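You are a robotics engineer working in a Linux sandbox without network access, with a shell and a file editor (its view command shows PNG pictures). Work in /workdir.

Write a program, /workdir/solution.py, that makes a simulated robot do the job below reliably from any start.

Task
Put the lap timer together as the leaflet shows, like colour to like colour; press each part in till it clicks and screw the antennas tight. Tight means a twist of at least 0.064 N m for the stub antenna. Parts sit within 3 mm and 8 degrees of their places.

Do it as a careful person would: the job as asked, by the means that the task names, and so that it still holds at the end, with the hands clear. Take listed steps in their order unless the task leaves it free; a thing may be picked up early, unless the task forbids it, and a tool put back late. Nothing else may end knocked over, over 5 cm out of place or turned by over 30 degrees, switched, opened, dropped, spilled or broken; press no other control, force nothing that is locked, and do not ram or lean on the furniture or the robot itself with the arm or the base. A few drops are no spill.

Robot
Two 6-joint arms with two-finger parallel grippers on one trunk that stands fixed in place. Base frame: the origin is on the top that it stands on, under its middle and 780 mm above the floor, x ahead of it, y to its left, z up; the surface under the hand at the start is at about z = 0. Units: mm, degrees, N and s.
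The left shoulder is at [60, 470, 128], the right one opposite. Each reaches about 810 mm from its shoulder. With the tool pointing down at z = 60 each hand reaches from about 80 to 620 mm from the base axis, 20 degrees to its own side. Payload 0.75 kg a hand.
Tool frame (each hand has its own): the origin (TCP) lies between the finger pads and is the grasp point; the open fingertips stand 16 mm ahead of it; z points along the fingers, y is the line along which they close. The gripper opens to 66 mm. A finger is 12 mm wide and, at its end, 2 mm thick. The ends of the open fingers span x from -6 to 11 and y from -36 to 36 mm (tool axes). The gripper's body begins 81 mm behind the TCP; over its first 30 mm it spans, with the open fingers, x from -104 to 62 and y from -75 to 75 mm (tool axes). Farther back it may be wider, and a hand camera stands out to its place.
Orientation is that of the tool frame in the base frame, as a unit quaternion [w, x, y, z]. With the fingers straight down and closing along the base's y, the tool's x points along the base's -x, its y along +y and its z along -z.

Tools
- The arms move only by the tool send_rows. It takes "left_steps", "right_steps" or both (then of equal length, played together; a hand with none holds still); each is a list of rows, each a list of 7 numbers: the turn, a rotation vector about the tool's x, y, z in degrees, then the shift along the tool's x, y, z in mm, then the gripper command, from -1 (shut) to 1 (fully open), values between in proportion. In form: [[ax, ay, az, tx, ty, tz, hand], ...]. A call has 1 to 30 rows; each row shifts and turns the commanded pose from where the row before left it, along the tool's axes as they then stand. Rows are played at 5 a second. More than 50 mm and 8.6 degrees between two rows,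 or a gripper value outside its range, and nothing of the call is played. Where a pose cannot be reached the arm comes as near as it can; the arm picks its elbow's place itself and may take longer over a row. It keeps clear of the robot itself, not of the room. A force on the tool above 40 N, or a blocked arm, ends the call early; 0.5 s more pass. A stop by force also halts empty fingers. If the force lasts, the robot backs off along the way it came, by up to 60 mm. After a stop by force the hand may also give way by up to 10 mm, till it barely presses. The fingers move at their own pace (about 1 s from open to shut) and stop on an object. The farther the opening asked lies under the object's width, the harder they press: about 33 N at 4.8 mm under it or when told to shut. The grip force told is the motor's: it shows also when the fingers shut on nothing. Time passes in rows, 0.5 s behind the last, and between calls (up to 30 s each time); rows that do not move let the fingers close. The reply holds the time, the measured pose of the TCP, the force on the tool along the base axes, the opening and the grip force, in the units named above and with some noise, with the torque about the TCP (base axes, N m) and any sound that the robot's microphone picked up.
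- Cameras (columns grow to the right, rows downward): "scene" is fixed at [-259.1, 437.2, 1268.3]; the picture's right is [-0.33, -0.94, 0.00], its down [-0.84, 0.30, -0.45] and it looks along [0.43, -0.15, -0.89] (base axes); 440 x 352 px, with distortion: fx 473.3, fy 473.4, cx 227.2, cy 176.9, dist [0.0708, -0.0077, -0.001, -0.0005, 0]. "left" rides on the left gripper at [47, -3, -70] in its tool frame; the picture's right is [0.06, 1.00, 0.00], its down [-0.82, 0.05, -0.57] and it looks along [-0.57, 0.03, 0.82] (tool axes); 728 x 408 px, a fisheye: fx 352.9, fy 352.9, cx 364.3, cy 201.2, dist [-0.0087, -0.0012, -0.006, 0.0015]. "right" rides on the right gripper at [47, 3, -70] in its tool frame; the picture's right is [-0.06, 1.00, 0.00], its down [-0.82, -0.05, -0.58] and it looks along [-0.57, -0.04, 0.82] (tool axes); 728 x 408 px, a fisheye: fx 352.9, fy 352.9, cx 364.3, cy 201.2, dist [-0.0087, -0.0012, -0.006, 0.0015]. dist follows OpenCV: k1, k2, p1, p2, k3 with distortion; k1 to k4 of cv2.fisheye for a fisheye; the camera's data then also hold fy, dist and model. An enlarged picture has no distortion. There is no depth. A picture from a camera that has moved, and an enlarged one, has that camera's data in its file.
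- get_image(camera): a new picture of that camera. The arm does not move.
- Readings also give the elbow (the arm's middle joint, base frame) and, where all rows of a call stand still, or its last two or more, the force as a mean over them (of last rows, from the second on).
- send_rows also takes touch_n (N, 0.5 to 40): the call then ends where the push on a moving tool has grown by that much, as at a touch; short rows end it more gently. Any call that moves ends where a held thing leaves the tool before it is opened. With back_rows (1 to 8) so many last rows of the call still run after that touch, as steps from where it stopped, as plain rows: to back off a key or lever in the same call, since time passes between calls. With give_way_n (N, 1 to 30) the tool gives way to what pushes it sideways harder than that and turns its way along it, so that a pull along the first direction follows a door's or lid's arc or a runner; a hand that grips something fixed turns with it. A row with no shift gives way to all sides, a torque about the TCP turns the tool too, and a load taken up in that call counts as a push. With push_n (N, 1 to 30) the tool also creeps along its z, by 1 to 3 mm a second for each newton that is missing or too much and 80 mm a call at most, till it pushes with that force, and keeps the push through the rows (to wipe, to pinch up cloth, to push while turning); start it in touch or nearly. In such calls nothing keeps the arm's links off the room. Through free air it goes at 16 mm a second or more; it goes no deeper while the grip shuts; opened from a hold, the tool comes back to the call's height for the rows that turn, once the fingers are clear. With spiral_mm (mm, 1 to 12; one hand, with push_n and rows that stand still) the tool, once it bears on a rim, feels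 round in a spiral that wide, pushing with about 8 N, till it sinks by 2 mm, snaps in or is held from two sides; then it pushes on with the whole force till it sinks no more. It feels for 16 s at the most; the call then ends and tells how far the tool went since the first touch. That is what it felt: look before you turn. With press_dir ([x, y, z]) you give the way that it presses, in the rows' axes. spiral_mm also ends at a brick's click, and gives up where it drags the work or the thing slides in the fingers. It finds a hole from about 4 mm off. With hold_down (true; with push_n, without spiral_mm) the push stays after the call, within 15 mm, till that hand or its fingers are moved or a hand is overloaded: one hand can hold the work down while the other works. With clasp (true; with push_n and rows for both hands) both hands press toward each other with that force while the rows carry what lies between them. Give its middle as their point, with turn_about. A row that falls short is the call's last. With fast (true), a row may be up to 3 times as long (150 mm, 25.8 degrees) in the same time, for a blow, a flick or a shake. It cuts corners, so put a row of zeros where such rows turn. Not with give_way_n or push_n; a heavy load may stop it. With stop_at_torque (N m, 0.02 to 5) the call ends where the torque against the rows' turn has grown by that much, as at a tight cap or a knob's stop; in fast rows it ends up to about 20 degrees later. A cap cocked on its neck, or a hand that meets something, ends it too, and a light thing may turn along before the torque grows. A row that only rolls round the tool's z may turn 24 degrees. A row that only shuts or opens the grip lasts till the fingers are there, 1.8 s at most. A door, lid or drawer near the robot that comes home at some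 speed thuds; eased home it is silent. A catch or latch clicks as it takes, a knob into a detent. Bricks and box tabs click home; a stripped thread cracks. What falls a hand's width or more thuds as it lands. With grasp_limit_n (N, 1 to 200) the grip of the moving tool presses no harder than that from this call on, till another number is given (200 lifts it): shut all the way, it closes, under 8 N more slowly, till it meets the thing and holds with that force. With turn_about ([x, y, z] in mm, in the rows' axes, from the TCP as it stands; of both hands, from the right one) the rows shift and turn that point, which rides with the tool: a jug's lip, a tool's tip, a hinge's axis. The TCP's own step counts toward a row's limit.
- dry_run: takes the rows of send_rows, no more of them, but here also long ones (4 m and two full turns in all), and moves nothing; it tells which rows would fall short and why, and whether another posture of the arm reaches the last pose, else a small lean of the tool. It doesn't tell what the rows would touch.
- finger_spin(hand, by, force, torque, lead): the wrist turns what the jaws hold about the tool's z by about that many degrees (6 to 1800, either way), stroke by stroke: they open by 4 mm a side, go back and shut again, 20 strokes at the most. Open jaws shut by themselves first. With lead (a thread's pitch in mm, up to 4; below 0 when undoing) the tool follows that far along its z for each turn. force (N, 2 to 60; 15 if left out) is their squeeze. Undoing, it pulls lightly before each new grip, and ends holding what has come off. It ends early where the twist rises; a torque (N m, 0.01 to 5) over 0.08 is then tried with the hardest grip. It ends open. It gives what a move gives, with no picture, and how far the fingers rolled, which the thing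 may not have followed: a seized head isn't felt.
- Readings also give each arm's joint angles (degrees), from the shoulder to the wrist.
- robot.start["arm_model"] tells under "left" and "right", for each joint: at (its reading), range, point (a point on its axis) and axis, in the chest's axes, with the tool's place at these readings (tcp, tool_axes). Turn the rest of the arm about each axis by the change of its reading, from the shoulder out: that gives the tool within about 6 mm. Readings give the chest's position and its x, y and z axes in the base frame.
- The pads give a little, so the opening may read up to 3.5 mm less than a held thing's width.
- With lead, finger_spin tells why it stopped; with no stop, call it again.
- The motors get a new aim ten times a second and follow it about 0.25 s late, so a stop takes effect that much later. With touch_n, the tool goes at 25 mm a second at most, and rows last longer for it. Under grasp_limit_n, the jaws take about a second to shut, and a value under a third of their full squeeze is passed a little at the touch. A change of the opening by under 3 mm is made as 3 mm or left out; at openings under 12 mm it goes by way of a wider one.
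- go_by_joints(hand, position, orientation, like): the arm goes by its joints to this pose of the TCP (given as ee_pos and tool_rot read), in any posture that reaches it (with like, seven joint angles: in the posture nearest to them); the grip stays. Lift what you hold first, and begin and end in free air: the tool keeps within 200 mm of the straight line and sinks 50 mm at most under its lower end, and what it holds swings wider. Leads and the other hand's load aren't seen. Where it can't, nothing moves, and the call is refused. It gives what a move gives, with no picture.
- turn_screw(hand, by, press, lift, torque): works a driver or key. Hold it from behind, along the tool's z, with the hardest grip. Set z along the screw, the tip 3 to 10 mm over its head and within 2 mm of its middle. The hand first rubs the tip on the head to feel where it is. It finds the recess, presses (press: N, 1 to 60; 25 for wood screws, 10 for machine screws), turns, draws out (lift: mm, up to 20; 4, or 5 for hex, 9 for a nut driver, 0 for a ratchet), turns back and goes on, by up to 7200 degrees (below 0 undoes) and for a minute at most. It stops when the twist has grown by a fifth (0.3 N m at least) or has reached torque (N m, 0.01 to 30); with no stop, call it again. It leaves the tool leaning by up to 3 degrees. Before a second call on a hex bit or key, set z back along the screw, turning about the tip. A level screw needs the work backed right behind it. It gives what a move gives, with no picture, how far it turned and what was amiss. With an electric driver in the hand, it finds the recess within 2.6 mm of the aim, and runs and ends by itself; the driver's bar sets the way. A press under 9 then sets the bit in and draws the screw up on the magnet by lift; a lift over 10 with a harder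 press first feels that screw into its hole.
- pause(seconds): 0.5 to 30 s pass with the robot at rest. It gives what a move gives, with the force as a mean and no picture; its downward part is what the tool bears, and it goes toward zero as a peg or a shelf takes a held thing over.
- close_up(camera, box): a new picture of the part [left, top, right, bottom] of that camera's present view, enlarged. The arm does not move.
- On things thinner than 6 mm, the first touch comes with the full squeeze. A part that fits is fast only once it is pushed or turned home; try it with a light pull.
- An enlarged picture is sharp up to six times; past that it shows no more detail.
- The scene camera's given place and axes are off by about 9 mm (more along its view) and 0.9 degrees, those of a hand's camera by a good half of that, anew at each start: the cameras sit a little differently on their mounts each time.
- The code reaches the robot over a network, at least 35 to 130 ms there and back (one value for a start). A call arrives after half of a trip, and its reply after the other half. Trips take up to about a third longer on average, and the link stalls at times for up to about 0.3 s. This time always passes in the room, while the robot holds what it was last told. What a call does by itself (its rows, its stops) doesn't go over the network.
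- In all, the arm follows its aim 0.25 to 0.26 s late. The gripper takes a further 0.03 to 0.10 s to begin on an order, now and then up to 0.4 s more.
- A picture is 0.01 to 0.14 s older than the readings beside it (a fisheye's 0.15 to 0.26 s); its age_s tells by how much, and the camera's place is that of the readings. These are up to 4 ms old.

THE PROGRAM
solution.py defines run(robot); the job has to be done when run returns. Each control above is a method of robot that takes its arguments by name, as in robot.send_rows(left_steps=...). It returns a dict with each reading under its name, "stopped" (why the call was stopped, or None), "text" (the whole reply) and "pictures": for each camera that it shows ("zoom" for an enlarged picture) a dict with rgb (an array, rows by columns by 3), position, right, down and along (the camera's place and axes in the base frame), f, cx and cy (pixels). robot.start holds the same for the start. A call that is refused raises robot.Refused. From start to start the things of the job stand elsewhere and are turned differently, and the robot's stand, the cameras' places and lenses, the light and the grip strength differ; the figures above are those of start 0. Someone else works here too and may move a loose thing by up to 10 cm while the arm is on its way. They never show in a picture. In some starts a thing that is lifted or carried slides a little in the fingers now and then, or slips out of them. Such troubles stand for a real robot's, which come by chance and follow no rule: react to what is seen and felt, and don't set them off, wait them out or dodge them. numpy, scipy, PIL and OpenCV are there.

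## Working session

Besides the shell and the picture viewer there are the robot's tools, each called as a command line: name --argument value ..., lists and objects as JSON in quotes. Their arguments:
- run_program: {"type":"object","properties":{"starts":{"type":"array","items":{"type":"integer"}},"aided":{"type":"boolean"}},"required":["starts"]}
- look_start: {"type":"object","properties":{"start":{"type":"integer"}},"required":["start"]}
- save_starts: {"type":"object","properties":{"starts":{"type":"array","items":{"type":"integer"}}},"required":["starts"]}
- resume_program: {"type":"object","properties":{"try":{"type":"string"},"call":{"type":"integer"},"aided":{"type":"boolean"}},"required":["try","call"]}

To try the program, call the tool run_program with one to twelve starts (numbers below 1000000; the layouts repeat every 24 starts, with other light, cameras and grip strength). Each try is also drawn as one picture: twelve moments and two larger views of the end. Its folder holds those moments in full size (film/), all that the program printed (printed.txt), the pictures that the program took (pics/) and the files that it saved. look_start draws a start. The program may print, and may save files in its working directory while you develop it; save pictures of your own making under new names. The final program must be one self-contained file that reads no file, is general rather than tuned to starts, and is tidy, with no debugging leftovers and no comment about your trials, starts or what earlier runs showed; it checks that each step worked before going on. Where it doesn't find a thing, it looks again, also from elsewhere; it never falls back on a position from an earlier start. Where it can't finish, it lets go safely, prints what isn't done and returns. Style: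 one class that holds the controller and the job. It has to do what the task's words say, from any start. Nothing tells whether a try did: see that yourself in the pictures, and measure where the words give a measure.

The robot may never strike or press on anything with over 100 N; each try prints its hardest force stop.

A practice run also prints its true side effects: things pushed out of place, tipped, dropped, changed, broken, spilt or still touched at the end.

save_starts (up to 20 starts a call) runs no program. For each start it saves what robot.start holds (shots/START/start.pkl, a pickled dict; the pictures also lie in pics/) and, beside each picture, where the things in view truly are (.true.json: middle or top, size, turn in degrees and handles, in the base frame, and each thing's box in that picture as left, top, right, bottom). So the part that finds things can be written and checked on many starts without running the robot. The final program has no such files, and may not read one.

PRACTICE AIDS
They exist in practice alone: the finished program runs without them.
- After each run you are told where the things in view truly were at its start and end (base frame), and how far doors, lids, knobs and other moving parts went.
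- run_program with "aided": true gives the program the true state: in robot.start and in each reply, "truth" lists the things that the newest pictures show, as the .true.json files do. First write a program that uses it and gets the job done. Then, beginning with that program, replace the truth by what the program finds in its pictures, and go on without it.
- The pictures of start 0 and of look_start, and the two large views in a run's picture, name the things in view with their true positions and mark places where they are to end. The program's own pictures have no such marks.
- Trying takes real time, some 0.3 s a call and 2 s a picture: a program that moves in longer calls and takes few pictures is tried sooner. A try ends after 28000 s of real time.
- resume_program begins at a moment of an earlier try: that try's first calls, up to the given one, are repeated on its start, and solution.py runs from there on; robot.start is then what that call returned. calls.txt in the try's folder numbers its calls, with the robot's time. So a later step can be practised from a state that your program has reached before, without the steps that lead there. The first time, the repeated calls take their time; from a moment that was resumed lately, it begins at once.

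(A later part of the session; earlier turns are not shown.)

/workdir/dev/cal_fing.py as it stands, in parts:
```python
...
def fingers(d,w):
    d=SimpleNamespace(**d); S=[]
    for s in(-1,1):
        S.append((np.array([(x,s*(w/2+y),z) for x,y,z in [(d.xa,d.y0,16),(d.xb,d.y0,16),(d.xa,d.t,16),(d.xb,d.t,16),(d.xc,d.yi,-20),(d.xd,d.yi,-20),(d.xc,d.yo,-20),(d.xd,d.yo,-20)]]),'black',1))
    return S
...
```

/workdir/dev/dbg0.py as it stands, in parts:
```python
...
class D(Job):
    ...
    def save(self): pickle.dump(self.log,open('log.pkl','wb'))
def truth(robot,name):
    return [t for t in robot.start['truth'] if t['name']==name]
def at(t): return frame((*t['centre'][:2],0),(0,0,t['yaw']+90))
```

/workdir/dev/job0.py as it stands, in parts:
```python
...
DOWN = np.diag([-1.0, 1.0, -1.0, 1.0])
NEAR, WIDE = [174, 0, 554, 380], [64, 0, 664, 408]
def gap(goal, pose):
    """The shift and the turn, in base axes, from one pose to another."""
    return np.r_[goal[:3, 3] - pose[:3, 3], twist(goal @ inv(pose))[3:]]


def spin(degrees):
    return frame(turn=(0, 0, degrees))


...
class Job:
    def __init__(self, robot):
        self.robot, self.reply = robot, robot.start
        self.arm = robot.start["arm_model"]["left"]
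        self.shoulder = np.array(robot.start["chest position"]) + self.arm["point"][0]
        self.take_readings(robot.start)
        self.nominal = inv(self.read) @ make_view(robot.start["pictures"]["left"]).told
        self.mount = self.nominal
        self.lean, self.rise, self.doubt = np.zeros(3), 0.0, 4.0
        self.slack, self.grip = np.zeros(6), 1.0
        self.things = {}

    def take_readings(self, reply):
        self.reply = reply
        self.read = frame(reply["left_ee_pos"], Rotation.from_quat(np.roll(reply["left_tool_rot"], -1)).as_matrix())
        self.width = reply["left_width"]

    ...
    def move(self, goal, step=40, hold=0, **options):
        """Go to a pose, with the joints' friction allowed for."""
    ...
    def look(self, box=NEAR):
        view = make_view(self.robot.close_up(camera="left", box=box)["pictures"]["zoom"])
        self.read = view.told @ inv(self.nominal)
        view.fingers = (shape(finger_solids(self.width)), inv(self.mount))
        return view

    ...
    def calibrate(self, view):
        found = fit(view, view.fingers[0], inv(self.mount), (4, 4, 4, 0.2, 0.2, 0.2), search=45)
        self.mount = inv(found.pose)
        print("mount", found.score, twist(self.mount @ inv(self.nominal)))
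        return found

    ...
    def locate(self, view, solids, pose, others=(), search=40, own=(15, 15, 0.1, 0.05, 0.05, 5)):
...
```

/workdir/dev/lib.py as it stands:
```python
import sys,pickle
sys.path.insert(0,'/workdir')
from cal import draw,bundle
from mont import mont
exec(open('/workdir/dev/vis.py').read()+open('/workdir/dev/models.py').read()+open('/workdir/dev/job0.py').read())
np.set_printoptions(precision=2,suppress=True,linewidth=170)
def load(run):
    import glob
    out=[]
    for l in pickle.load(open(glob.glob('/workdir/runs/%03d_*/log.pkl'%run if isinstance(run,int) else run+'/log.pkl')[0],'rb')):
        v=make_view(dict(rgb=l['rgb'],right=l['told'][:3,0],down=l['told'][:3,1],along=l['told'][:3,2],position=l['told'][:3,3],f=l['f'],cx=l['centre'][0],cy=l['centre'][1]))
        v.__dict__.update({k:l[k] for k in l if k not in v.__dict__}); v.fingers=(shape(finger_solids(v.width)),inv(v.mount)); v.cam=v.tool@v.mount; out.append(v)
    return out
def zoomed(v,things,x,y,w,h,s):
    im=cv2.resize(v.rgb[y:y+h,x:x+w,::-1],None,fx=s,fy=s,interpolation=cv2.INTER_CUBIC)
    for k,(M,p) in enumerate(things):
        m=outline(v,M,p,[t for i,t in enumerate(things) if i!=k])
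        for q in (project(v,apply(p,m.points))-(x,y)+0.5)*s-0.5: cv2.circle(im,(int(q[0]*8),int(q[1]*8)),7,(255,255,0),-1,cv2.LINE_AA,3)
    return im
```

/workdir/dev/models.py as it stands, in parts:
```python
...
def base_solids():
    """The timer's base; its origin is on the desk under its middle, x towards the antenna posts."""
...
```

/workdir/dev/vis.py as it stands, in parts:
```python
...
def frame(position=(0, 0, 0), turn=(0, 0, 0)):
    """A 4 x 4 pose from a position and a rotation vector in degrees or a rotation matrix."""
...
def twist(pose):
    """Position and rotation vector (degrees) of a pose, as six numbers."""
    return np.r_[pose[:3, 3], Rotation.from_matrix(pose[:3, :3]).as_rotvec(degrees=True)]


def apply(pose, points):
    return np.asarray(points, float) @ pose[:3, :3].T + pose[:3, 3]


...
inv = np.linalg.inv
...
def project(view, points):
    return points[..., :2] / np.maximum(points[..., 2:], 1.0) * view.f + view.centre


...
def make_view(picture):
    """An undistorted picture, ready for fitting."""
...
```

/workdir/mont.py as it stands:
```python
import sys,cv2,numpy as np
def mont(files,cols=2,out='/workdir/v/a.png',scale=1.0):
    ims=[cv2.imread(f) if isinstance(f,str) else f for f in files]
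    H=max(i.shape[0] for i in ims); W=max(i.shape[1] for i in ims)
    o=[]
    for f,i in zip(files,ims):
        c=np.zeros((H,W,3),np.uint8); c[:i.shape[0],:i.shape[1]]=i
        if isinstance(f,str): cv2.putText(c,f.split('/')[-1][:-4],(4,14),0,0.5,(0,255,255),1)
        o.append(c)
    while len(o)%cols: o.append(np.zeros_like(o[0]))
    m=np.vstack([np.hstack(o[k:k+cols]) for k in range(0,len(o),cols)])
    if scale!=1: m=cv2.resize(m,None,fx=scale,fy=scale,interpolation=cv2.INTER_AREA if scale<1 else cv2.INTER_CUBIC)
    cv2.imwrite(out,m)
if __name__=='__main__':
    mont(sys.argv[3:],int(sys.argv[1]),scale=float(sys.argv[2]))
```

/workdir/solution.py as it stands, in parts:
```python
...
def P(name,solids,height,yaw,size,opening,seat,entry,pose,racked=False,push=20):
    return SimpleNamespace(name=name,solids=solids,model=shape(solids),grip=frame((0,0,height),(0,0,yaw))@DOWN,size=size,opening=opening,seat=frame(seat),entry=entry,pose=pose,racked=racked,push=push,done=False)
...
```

View /workdir/v/a.png

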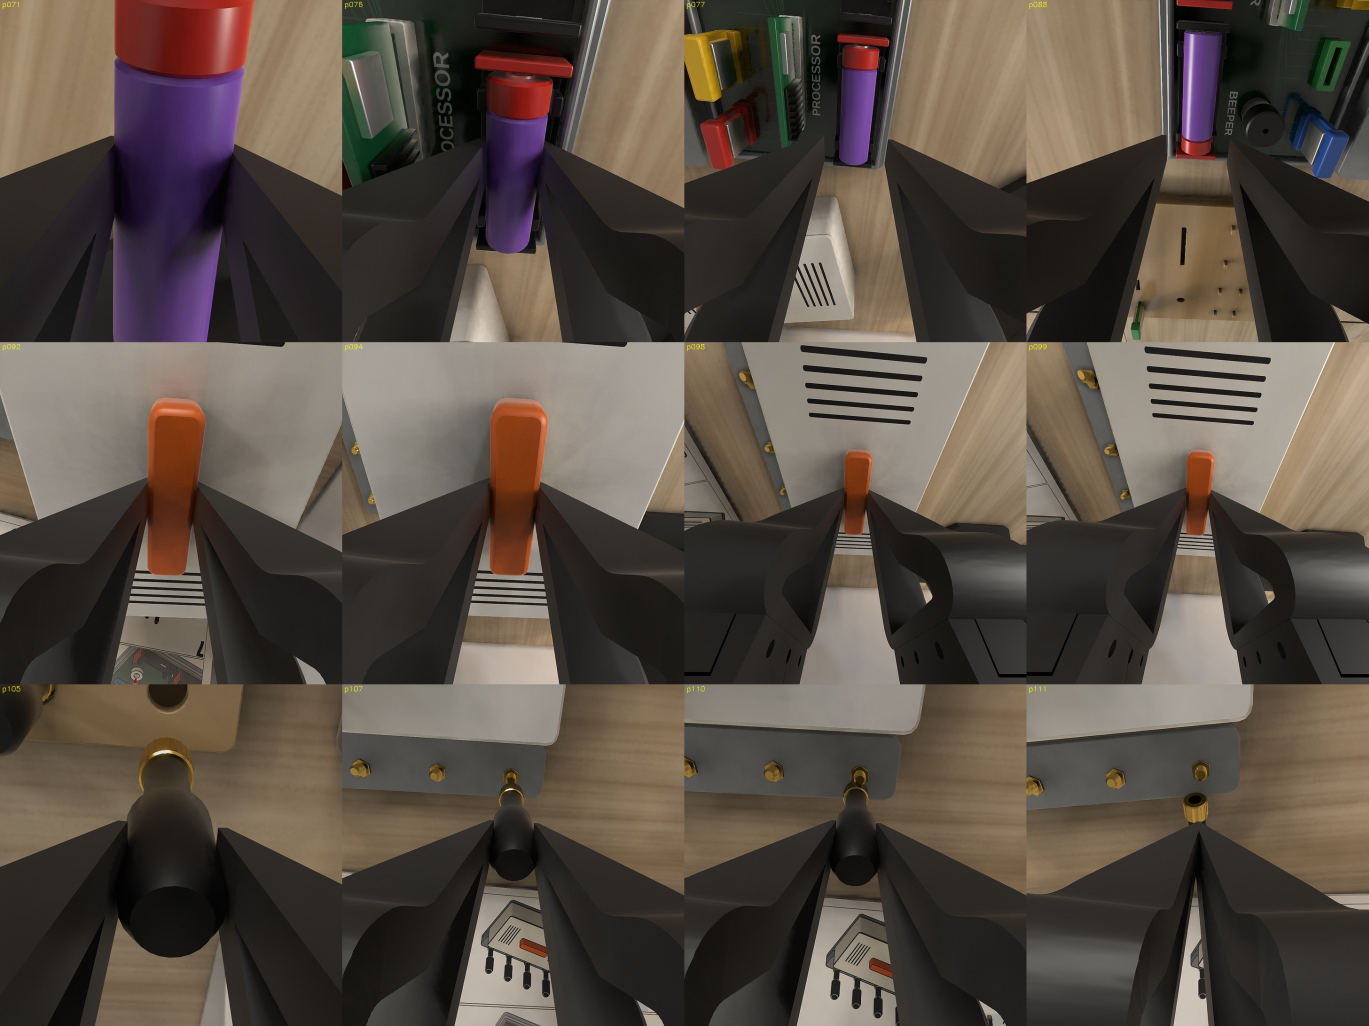

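View /workdir/runs/012_start3/film.png

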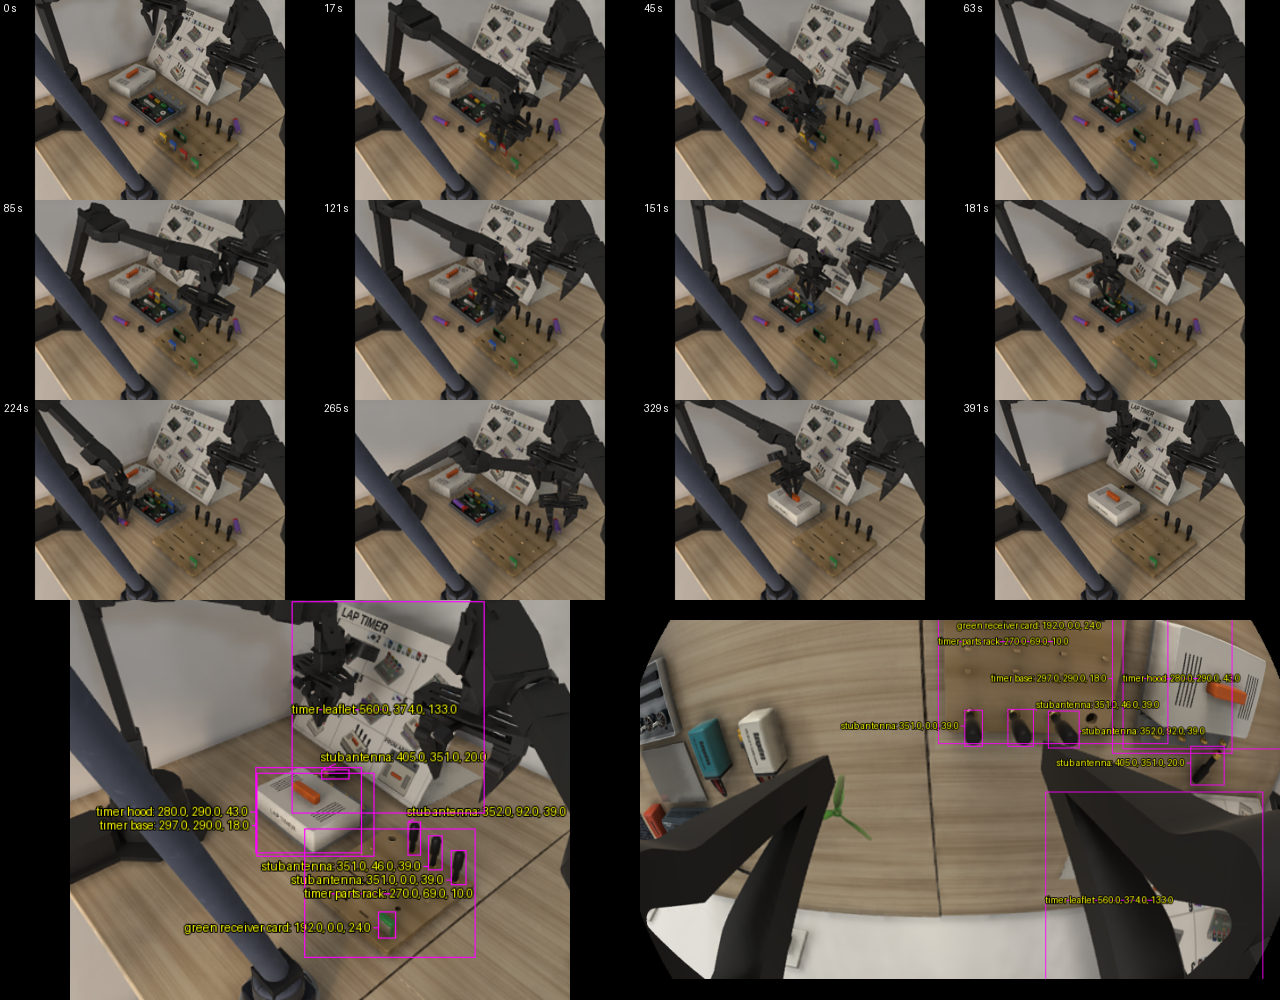

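```bash
cd /workdir/dev && cat > t.py <<'E'
from lib import *
import json,glob
s=pickle.load(open('/workdir/shots/3/start.pkl','rb')); am=s['arm_model']['left']
for k in am: print(k,am[k])
V=load(12)
def elbow(q):
    T=frame((0,0,128))
    for j in (0,1):
        a=np.array(am['axis'][j]); p=np.array(am['point'][j]); T=T@frame(p)@frame(turn=a*(q[j]-am['at'][j]))@frame(-p)
    return apply(T,am['point'][3])
for i in (67,68,69,70,71): print(V[i].q,twist(V[i].tool)[:3],elbow(V[i].q))
for n in range(24):
    T={}
    for f in glob.glob('/workdir/shots/%d/pics/*.true.json'%n):
        for t in json.load(open(f))['things']: T[(t['name'],tuple(t['centre']))]=t
    g=lambda nm:' '.join('%d,%d,%d/%d'%(*t['centre'],t['yaw']) for k,t in T.items() if k[0]==nm)
    print(n,'B',g('timer base'),'R',g('timer parts rack'),'L',g('timer leaflet'),'H',g('timer hood'),'E',g('round beeper'),'C',g('purple cell'))
E
python3 t.py
```

```text
at [48.93, -3.64, 0.0, 74.26, -0.06, 110.17, 48.74]
range [[-175.0, 175.0], [-104.0, 70.0], [0.0, 0.0], [2.0, 178.0], [-175.0, 175.0], [-105.0, 126.0], [-175.0, 175.0]]
point [[60.0, 470.0, -48.0], [60.0, 470.0, 0.0], [60.0, 470.0, 0.0], [86.5, 439.5, 303.2], [210.5, 297.3, 369.6], [272.5, 226.2, 402.7], [271.6, 227.3, 298.0]]
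axis [[0.0, 0.0, -1.0], [0.754, 0.6569, 0.0], [0.0, 0.0, 0.0], [0.754, 0.6569, 0.0], [-0.6197, 0.7113, -0.3318], [0.7537, 0.6572, 0.0009], [0.0084, -0.011, 0.9999]]
slides [False, False, False, False, False, False, False]
tcp [270.9, 228.4, 203.0]
tool_axes [[-1.0, 0.0022, 0.0076], [0.0023, 0.9999, 0.011], [-0.0076, 0.011, -0.9999]]
[61.3, -25.8, 0.0, 145.5, 0.1, 61.1, 165.1] [147.57 309.92  72.57] [ 23.01 537.47 424.04]
[60.1, -21.7, 0.0, 149.9, -0.1, 52.4, 163.5] [149.67 314.64  40.49] [ 32.25 518.16 428.79]
[59.9, -17.0, 0.0, 151.2, 0.0, 46.9, 162.9] [151.48 312.49  20.25] [ 44.53 496.58 432.33]
[59.9, -31.6, 0.0, 134.9, -0.2, 77.5, 163.2] [153.08 311.08 142.73] [  6.57 562.09 414.75]
[59.9, -31.6, 0.0, 134.9, -0.2, 77.5, 163.2] [153.08 311.08 142.73] [  6.57 562.09 414.75]
0 B 297,290,18/-90 R 286,69,10/-91 L  H 314,584,32/0 E 148,-3,11/21 C 345,155,22/111 166,174,9/-117
1 B  R  L  H 249,506,32/-93 E 158,-29,11/-13 C 446,24,9/-39 263,94,22/-169
2 B 297,290,18/-90 R 264,75,10/-96 L 529,360,133/-93 H 272,541,32/7 E 228,28,16/-96 C 428,7,9/-37 281,25,22/-96
3 B 297,290,18/-90 R 272,65,10/-90 L  H 327,485,32/-167 E 173,225,11/-142 C 436,25,9/46 149,311,9/-76
4 B 297,290,18/-90 R 272,65,10/-90 L 557,376,133/-97 H 308,504,32/24 E 96,246,11/-158 C 399,49,9/-88 441,-27,9/-79
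5 B 347,290,18/-90 R 323,78,10/-94 L 590,302,133/-87 H 285,488,32/145 E 222,279,11/138 C 438,0,9/72 199,160,9/62
6 B  R  L  H 232,498,32/94 E 249,186,11/-178 C 177,202,9/113 147,70,9/-113
7 B 297,290,18/-90 R 236,85,10/-94 L  H 254,513,32/-79 E 422,69,11/-178 C 158,318,9/110 397,136,9/-101
8 B  R  L  H 332,549,32/82 E 240,15,16/-90 C 186,178,9/-175 152,8,9/78
9 B  R 284,71,10/-88 L  H 307,544,32/-105 E 165,247,11/121 C 446,8,9/-175 355,-36,9/1
10 B  R  L  H 290,527,32/-117 E 155,71,11/-9 C 163,259,9/156 307,28,22/-96
11 B 297,290,18/-90 R 301,87,10/-92 L  H 313,517,32/-116 E 170,61,11/-95 C 451,11,9/-57 156,208,9/-58
12 B  R  L  H 234,498,32/-96 E 493,49,11/167 C 288,123,22/-97 291,-35,18/-83
13 B 297,290,18/-90 R 289,76,10/-89 L  H 320,479,32/160 E 150,-13,11/143 C 401,63,9/-88 288,111,22/90
14 B 297,290,18/-90 R 272,65,10/-90 L 550,186,133/-95 H 397,521,32/-114 E 147,84,11/4 C 154,185,9/179 231,-44,18/93
15 B 297,290,18/-90 R 272,65,10/-90 L 578,355,133/-79 H 311,534,32/-15 E 411,256,11/37 C 146,-28,9/-62 414,26,9/84
16 B 297,290,18/-90 R 260,81,10/-89 L 561,336,133/-82 H 295,548,32/81 E 501,73,11/114 C 400,153,9/-101 168,212,9/-167
17 B 297,290,18/-90 R 272,65,10/-90 L  H 273,477,32/7 E 240,15,16/-90 C 270,138,22/-87 410,0,9/-157
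18 B  R  L  H 298,511,32/-51 E 410,228,11/167 C 149,267,9/40 309,-53,9/174
19 B 347,290,18/-90 R 322,65,10/-90 L  H 355,489,32/148 E 470,43,11/-174 C 194,119,9/-103 459,167,9/98
20 B  R  L  H 317,504,32/-148 E 526,30,11/121 C 253,139,22/-89 255,43,22/-89
21 B  R 285,76,10/-87 L  H 298,543,32/-76 E 154,234,11/70 C 442,24,9/-99 156,94,9/-91
22 B 347,290,18/-90 R 340,85,10/-92 L 595,366,133/-91 H 325,532,32/-179 E 564,86,11/-19 C 335,413,9/-33 199,109,9/79
23 B  R  L  H 310,501,32/92 E 201,23,16/-86 C 266,23,22/-36 402,139,9/79
```

```bash
cd /workdir/dev && cat > t2.py <<'E'
from lib import *
ims=[]
for n in range(24):
    s=pickle.load(open('/workdir/shots/%d/start.pkl'%n,'rb')); p=s['pictures']['scene']
    X,Y=np.meshgrid(np.arange(750,-100,-4.),np.arange(850,-250,-4.),indexing='ij')
    Pw=np.stack([X,Y,0*X],-1).reshape(-1,3)-p['position']; R=np.array([p['right'],p['down'],p['along']]); Pc=Pw@R.T
    K=np.array([[p['f'],0,p['cx']],[0,p.get('fy',p['f']),p['cy']],[0,0,1]])
    uv=cv2.projectPoints(Pc,np.zeros(3),np.zeros(3),K,np.array(p['dist'],float))[0].reshape(*X.shape,2).astype(np.float32)
    im=cv2.remap(p['rgb'][...,::-1].copy(),uv[...,0],uv[...,1],1)
    for y in(600,650,700): im[::4,int((850-y)/4)]=(0,0,255)
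    cv2.putText(im,str(n),(4,14),0,0.5,(0,255,255),1); ims.append(im)
mont(ims,6,scale=0.92)
E
python3 t2.py
```

```text
(no output)
```

View /workdir/v/a.png

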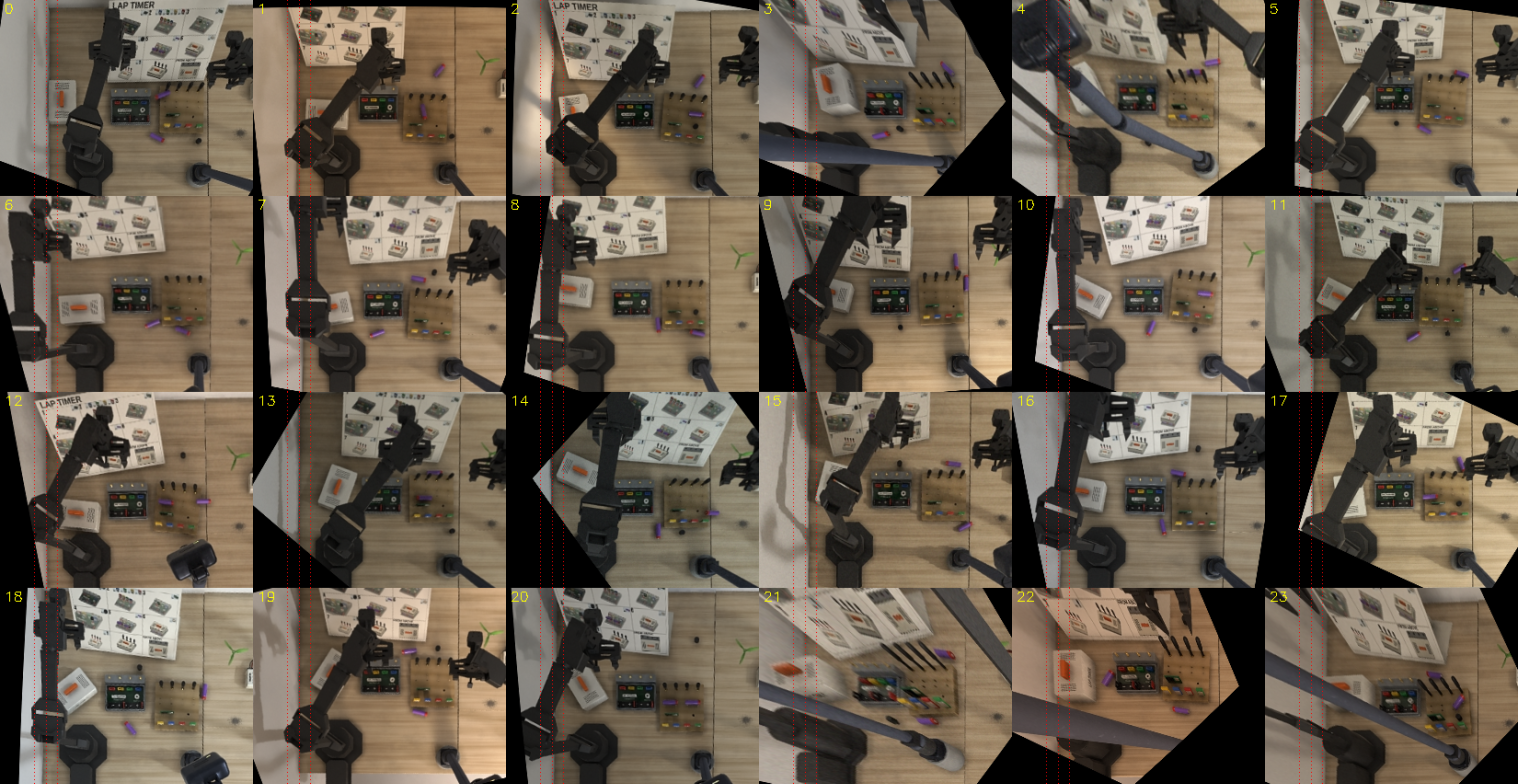

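```bash
cd /workdir/dev && cat > e3.py <<'E'
def run(robot):
    j=D(robot)
    try: go(j,robot)
    finally: j.save()
def rmove(j,goal):
    r=j.reply; P=frame(r['right_ee_pos'],Rotation.from_quat(np.roll(r['right_tool_rot'],-1)).as_matrix())
    d=gap(goal,P); n=int(max(np.linalg.norm(d[:3])/40,np.linalg.norm(d[3:])/8))+1
    poses=[frame(P[:3,3]+d[:3]*k/n,(frame(turn=d[3:]*k/n)@P)[:3,:3]) for k in range(n+1)]
    rows=[[*s[3:],*s[:3],1.0] for s in (twist(inv(a)@b).tolist() for a,b in zip(poses,poses[1:]))]
    j.take_readings(j.robot.send_rows(right_steps=rows+[[0]*6+[1]]*2))
def go(j,robot):
    base=at(truth(robot,'timer base')[0])
    rmove(j,frame((300,-300,250))@DOWN)
    j.move(base@frame((-60,0,110))@DOWN,hold=2)
    v=j.look(); j.calibrate(v); v.fingers=(v.fingers[0],inv(j.mount))
    base=j.locate(v,base_solids(),base,search=70).world
    j.look(WIDE)
    j.move(frame((330,470,150),(0,0,90))@DOWN,hold=2); j.look(WIDE); j.look()
    j.move(frame((300,400,300),(0,-20,0))@DOWN,hold=2); j.look(WIDE)
    j.move(frame((300,300,300),(0,20,0))@DOWN,hold=2); j.look(WIDE)
    j.move(frame((280,100,260),(0,20,0))@DOWN,hold=2); j.look(WIDE)
    # right camera looks level at the left gripper
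    rmove(j,frame((300,-170,230),(55,0,0))@spin(90)@DOWN)
    pics=[]
    for yaw,w in((0,66),(0,30),(-90,30),(-90,66)):
        j.grip=w/33-1; j.move(frame((300,150,200),(0,0,yaw))@DOWN,hold=4)
        p=robot.close_up(camera='right',box=[204,20,524,340])['pictures']['zoom']; pics.append((p,j.read,w)); cv2.imwrite('g%d.png'%len(pics),p['rgb'][...,::-1])
    pickle.dump(pics,open('g.pkl','wb'))
E
cat vis.py models.py job0.py dbg0.py e3.py > ../solution.py
```

```text
(no output)
```

run_program --starts '[0]' --aided true

```text
start 0: the program ran to its end; ended at 29 s after 22 calls; force stops 0; side effects: none; picture: runs/013_start0/film.png
truly, at the start (base frame, mm): red receiver card middle [207.0, 48.0, 24.0], turned -91.0 degrees; yellow receiver card middle [209.0, 140.0, 24.0], turned -91.0 degrees; green receiver card middle [206.0, 2.0, 24.0], turned -91.0 degrees; blue receiver card middle [208.0, 94.0, 24.0], turned -91.0 degrees; processor card middle [254.0, 112.0, 24.0], turned -91.0 degrees; round beeper middle [148.0, -3.0, 11.0], turned 21.0 degrees; purple cell middle [345.0, 155.0, 22.0], turned 111.0 degrees; purple cell middle [166.0, 174.0, 9.0], turned -117.0 degrees; timer hood middle [314.0, 584.0, 32.0], turned 0.0 degrees; stub antenna middle [369.0, 137.0, 39.0], turned -91.0 degrees; stub antenna middle [368.0, 91.0, 39.0], turned -91.0 degrees; stub antenna middle [367.0, 45.0, 39.0], turned -91.0 degrees; stub antenna middle [366.0, -1.0, 39.0], turned -91.0 degrees; timer parts rack middle [286.0, 69.0, 10.0], turned -91.0 degrees; timer base middle [297.0, 290.0, 18.0], turned -90.0 degrees; flight battery middle [367.0, -250.0, 19.0], turned -90.0 degrees
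truly, at the end (base frame, mm): red receiver card middle [207.0, 48.0, 24.0], turned -91.0 degrees; yellow receiver card middle [209.0, 140.0, 24.0], turned -91.0 degrees; green receiver card middle [206.0, 2.0, 24.0], turned -91.0 degrees; blue receiver card middle [208.0, 94.0, 24.0], turned -91.0 degrees; processor card middle [254.0, 112.0, 24.0], turned -91.0 degrees; round beeper middle [148.0, -3.0, 11.0], turned 21.0 degrees; purple cell middle [345.0, 155.0, 22.0], turned 111.0 degrees; purple cell middle [166.0, 174.0, 9.0], turned -117.0 degrees; timer hood middle [314.0, 584.0, 32.0], turned 0.0 degrees; stub antenna middle [369.0, 137.0, 39.0], turned -91.0 degrees; stub antenna middle [368.0, 91.0, 39.0], turned -91.0 degrees; stub antenna middle [367.0, 45.0, 39.0], turned -91.0 degrees; stub antenna middle [366.0, -1.0, 39.0], turned -91.0 degrees; timer parts rack middle [286.0, 69.0, 10.0], turned -91.0 degrees; flight battery middle [367.0, -250.0, 19.0], turned -90.0 degrees; timer leaflet middle [509.0, 181.0, 133.0], turned -89.0 degrees
mount 0.6731293480159981 [-2.3   4.06 -0.59  0.15 -0.04 -0.45]
locate 0.88 719 [300.71 292.66  -1.45] lean [-0.25 -0.67  0.  ] rise 1.04
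```

```bash
cd /workdir && R=runs/013_start0; python3 mont.py 4 0.5 $R/p002.png $R/p004.png $R/p005.png $R/p006.png $R/g1.png $R/g2.png $R/g3.png $R/g4.png
```

```text
(no output)
```

View /workdir/v/a.png

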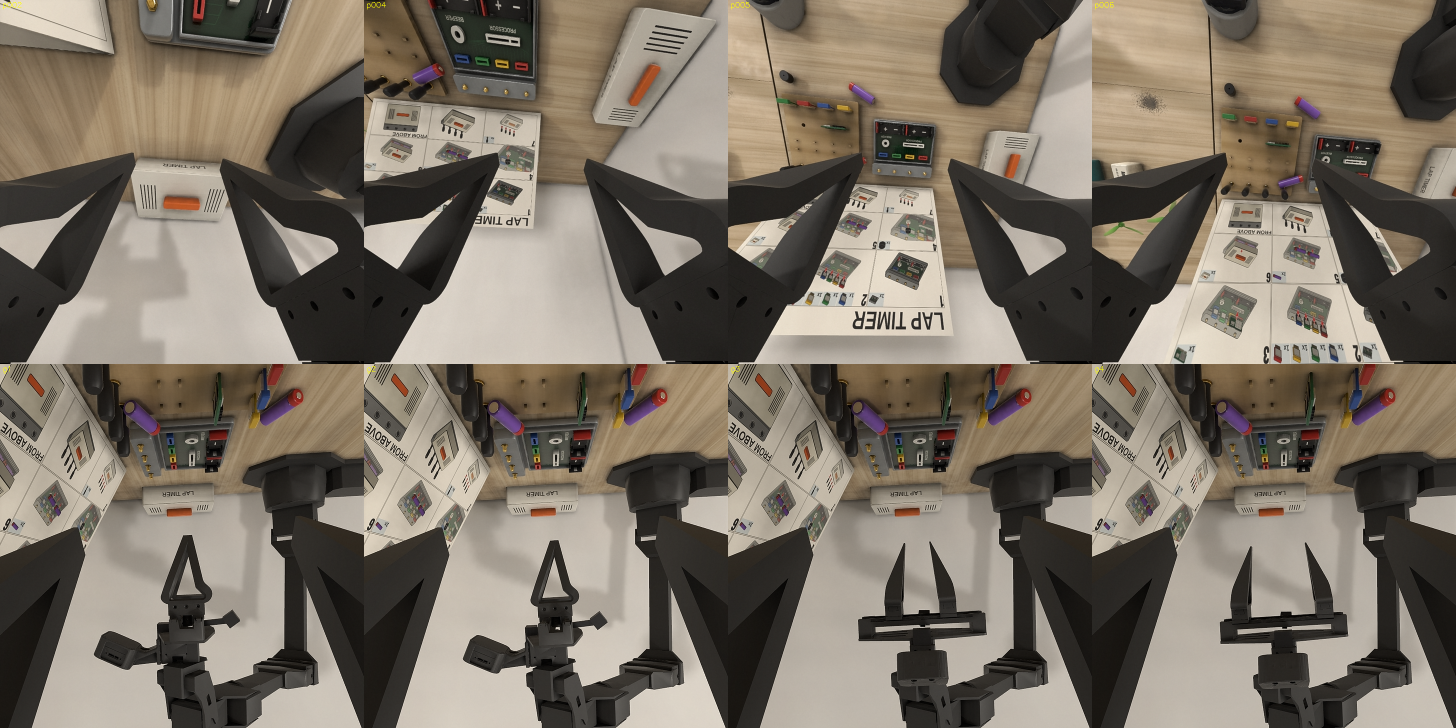

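```bash
cd /workdir/dev && cat > t.py <<'E'
from lib import *
G=pickle.load(open('/workdir/runs/013_start0/g.pkl','rb')); ims=[]
for k,ax in((0,0),(3,1),(2,1)):
    p,T,w=G[k]; v=make_view(p)
    a,z=np.meshgrid(np.arange(-130,130,.5),np.arange(-200,40,.5)); P=np.zeros((*a.shape,3)); P[...,ax]=a; P[...,2]=z
    uv=project(v,apply(inv(v.told)@T,P.reshape(-1,3))).reshape(*a.shape,2).astype(np.float32)
    im=cv2.convertScaleAbs(cv2.remap(v.rgb[...,::-1].copy(),uv[...,0],uv[...,1],1),alpha=1.4)
    for g in range(-120,130,20): im[::3,(g+130)*2]=(0,0,255) if g else (255,0,0); cv2.putText(im,str(g),((g+130)*2-12,476),0,0.35,(255,0,0))
    for g in range(-180,40,20): im[(g+200)*2,::3]=(0,0,255) if g else (255,0,0); cv2.putText(im,str(g),(0,(g+200)*2),0,0.35,(255,0,0))
    ims.append(im)
V=load(13)
for i in(4,5):
    v=V[i]; X,Y=np.meshgrid(np.arange(660,180,-1.),np.arange(760,240,-1.),indexing='ij')
    uv=project(v,apply(inv(v.cam),np.stack([X,Y,0*X],-1).reshape(-1,3))).reshape(*X.shape,2).astype(np.float32)
    im=cv2.remap(v.rgb[...,::-1].copy(),uv[...,0],uv[...,1],1)
    for g in range(620,720,20): im[::3,760-g]=(0,0,255)
    for g in range(400,660,50): im[660-g,::3]=(0,0,255)
    ims.append(im)
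ims.append(V[3].rgb[200:680,100:620,::-1])
mont(ims,3,scale=0.95)
E
python3 t.py
```

```text
(no output)
```

View /workdir/v/a.png

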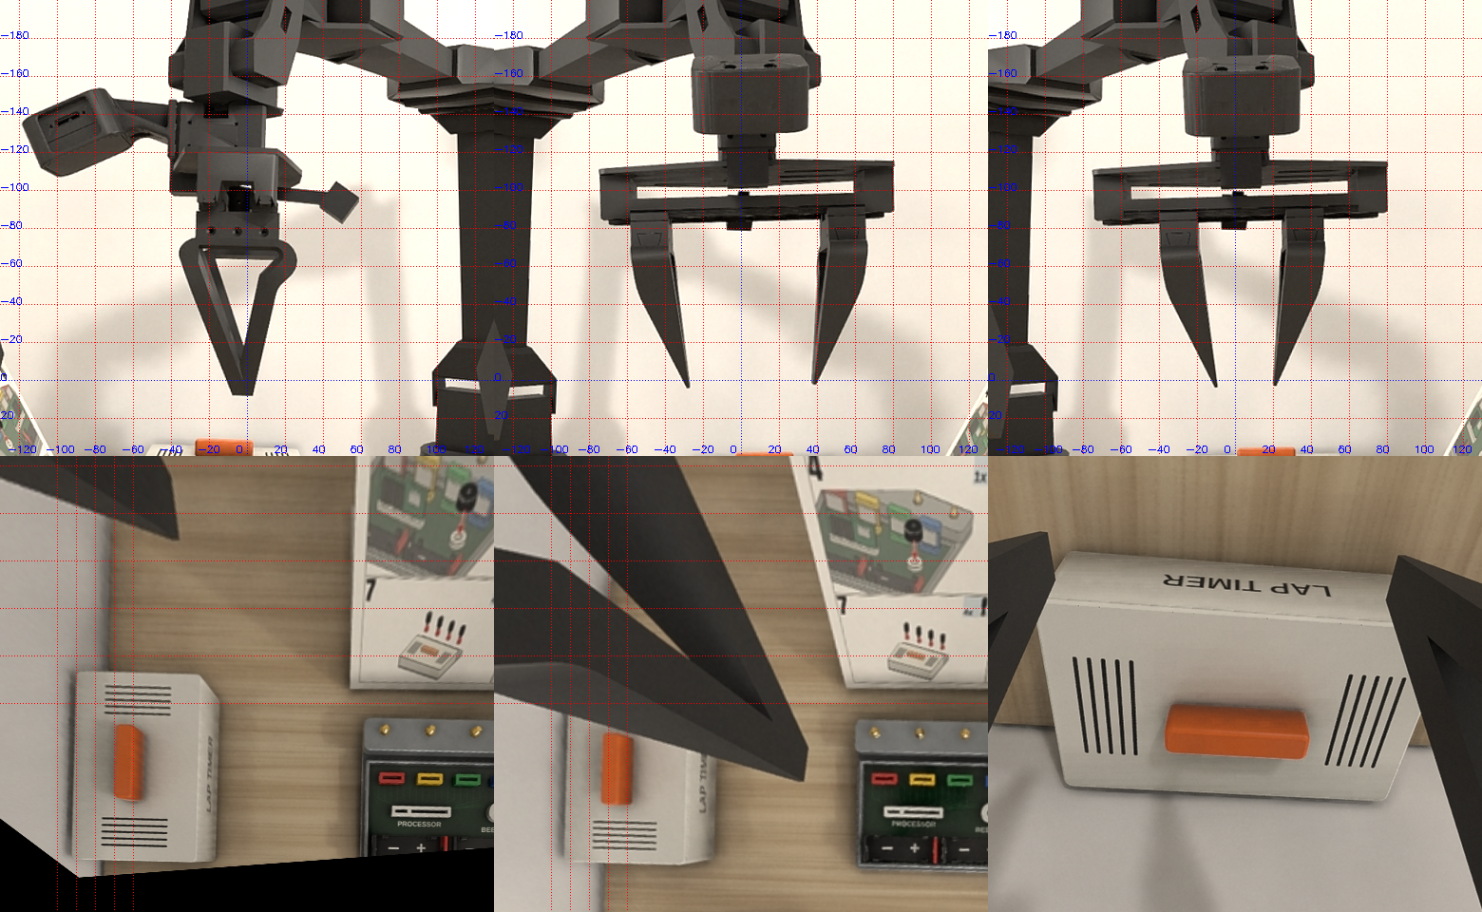

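```bash
cd /workdir/dev && cat > e4.py <<'E'
def run(robot):
    j=D(robot); T={}
    try: go(j,robot,T)
    finally: j.save(); pickle.dump(T,open('truth.pkl','wb'))
def rmove(j,goal):
    r=j.reply; P=frame(r['right_ee_pos'],Rotation.from_quat(np.roll(r['right_tool_rot'],-1)).as_matrix())
    d=gap(goal,P); n=int(max(np.linalg.norm(d[:3])/45,np.linalg.norm(d[3:])/8))+1
    poses=[frame(P[:3,3]+d[:3]*k/n,(frame(turn=d[3:]*k/n)@P)[:3,:3]) for k in range(n+1)]
    rows=[[*s[3:],*s[:3],1.0] for s in (twist(inv(a)@b).tolist() for a,b in zip(poses,poses[1:]))]
    j.take_readings(j.robot.send_rows(right_steps=rows))
def go(j,robot,T):
    j.log.clear()
    cu=robot.close_up
    class R:
        start=robot.start; send_rows=robot.send_rows
        def close_up(s,**k):
            r=cu(**k)
            for t in r.get('truth',[]): T[(t['name'],tuple(t['centre']))]=t
            return r
    j.robot=R()
    rmove(j,frame((300,-420,260))@DOWN)
    for p,t in(((300,330,300),20),((230,100,280),20),((330,90,260),5),((400,130,280),-20)):
        j.move(frame(p,(0,t,0))@DOWN,hold=1); j.look(WIDE); print(j.reply['left_elbow'],j.reply['left_joint angles'])
        if t!=5: j.look()
    base=[at(t) for t in T.values() if t['name']=='timer base'][0]
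    for yaw,x,y in((0,-40,0),(-90,-10,40),(90,-10,-40)):
        j.move(base@frame((x,y,120),(0,0,yaw))@DOWN,hold=2); j.look()
    j.grip=26/33-1
    j.move(frame((300,330,300),(0,20,0))@DOWN,hold=2); j.look()
E
cat vis.py models.py job0.py dbg0.py e4.py > ../solution.py
```

```text
(no output)
```

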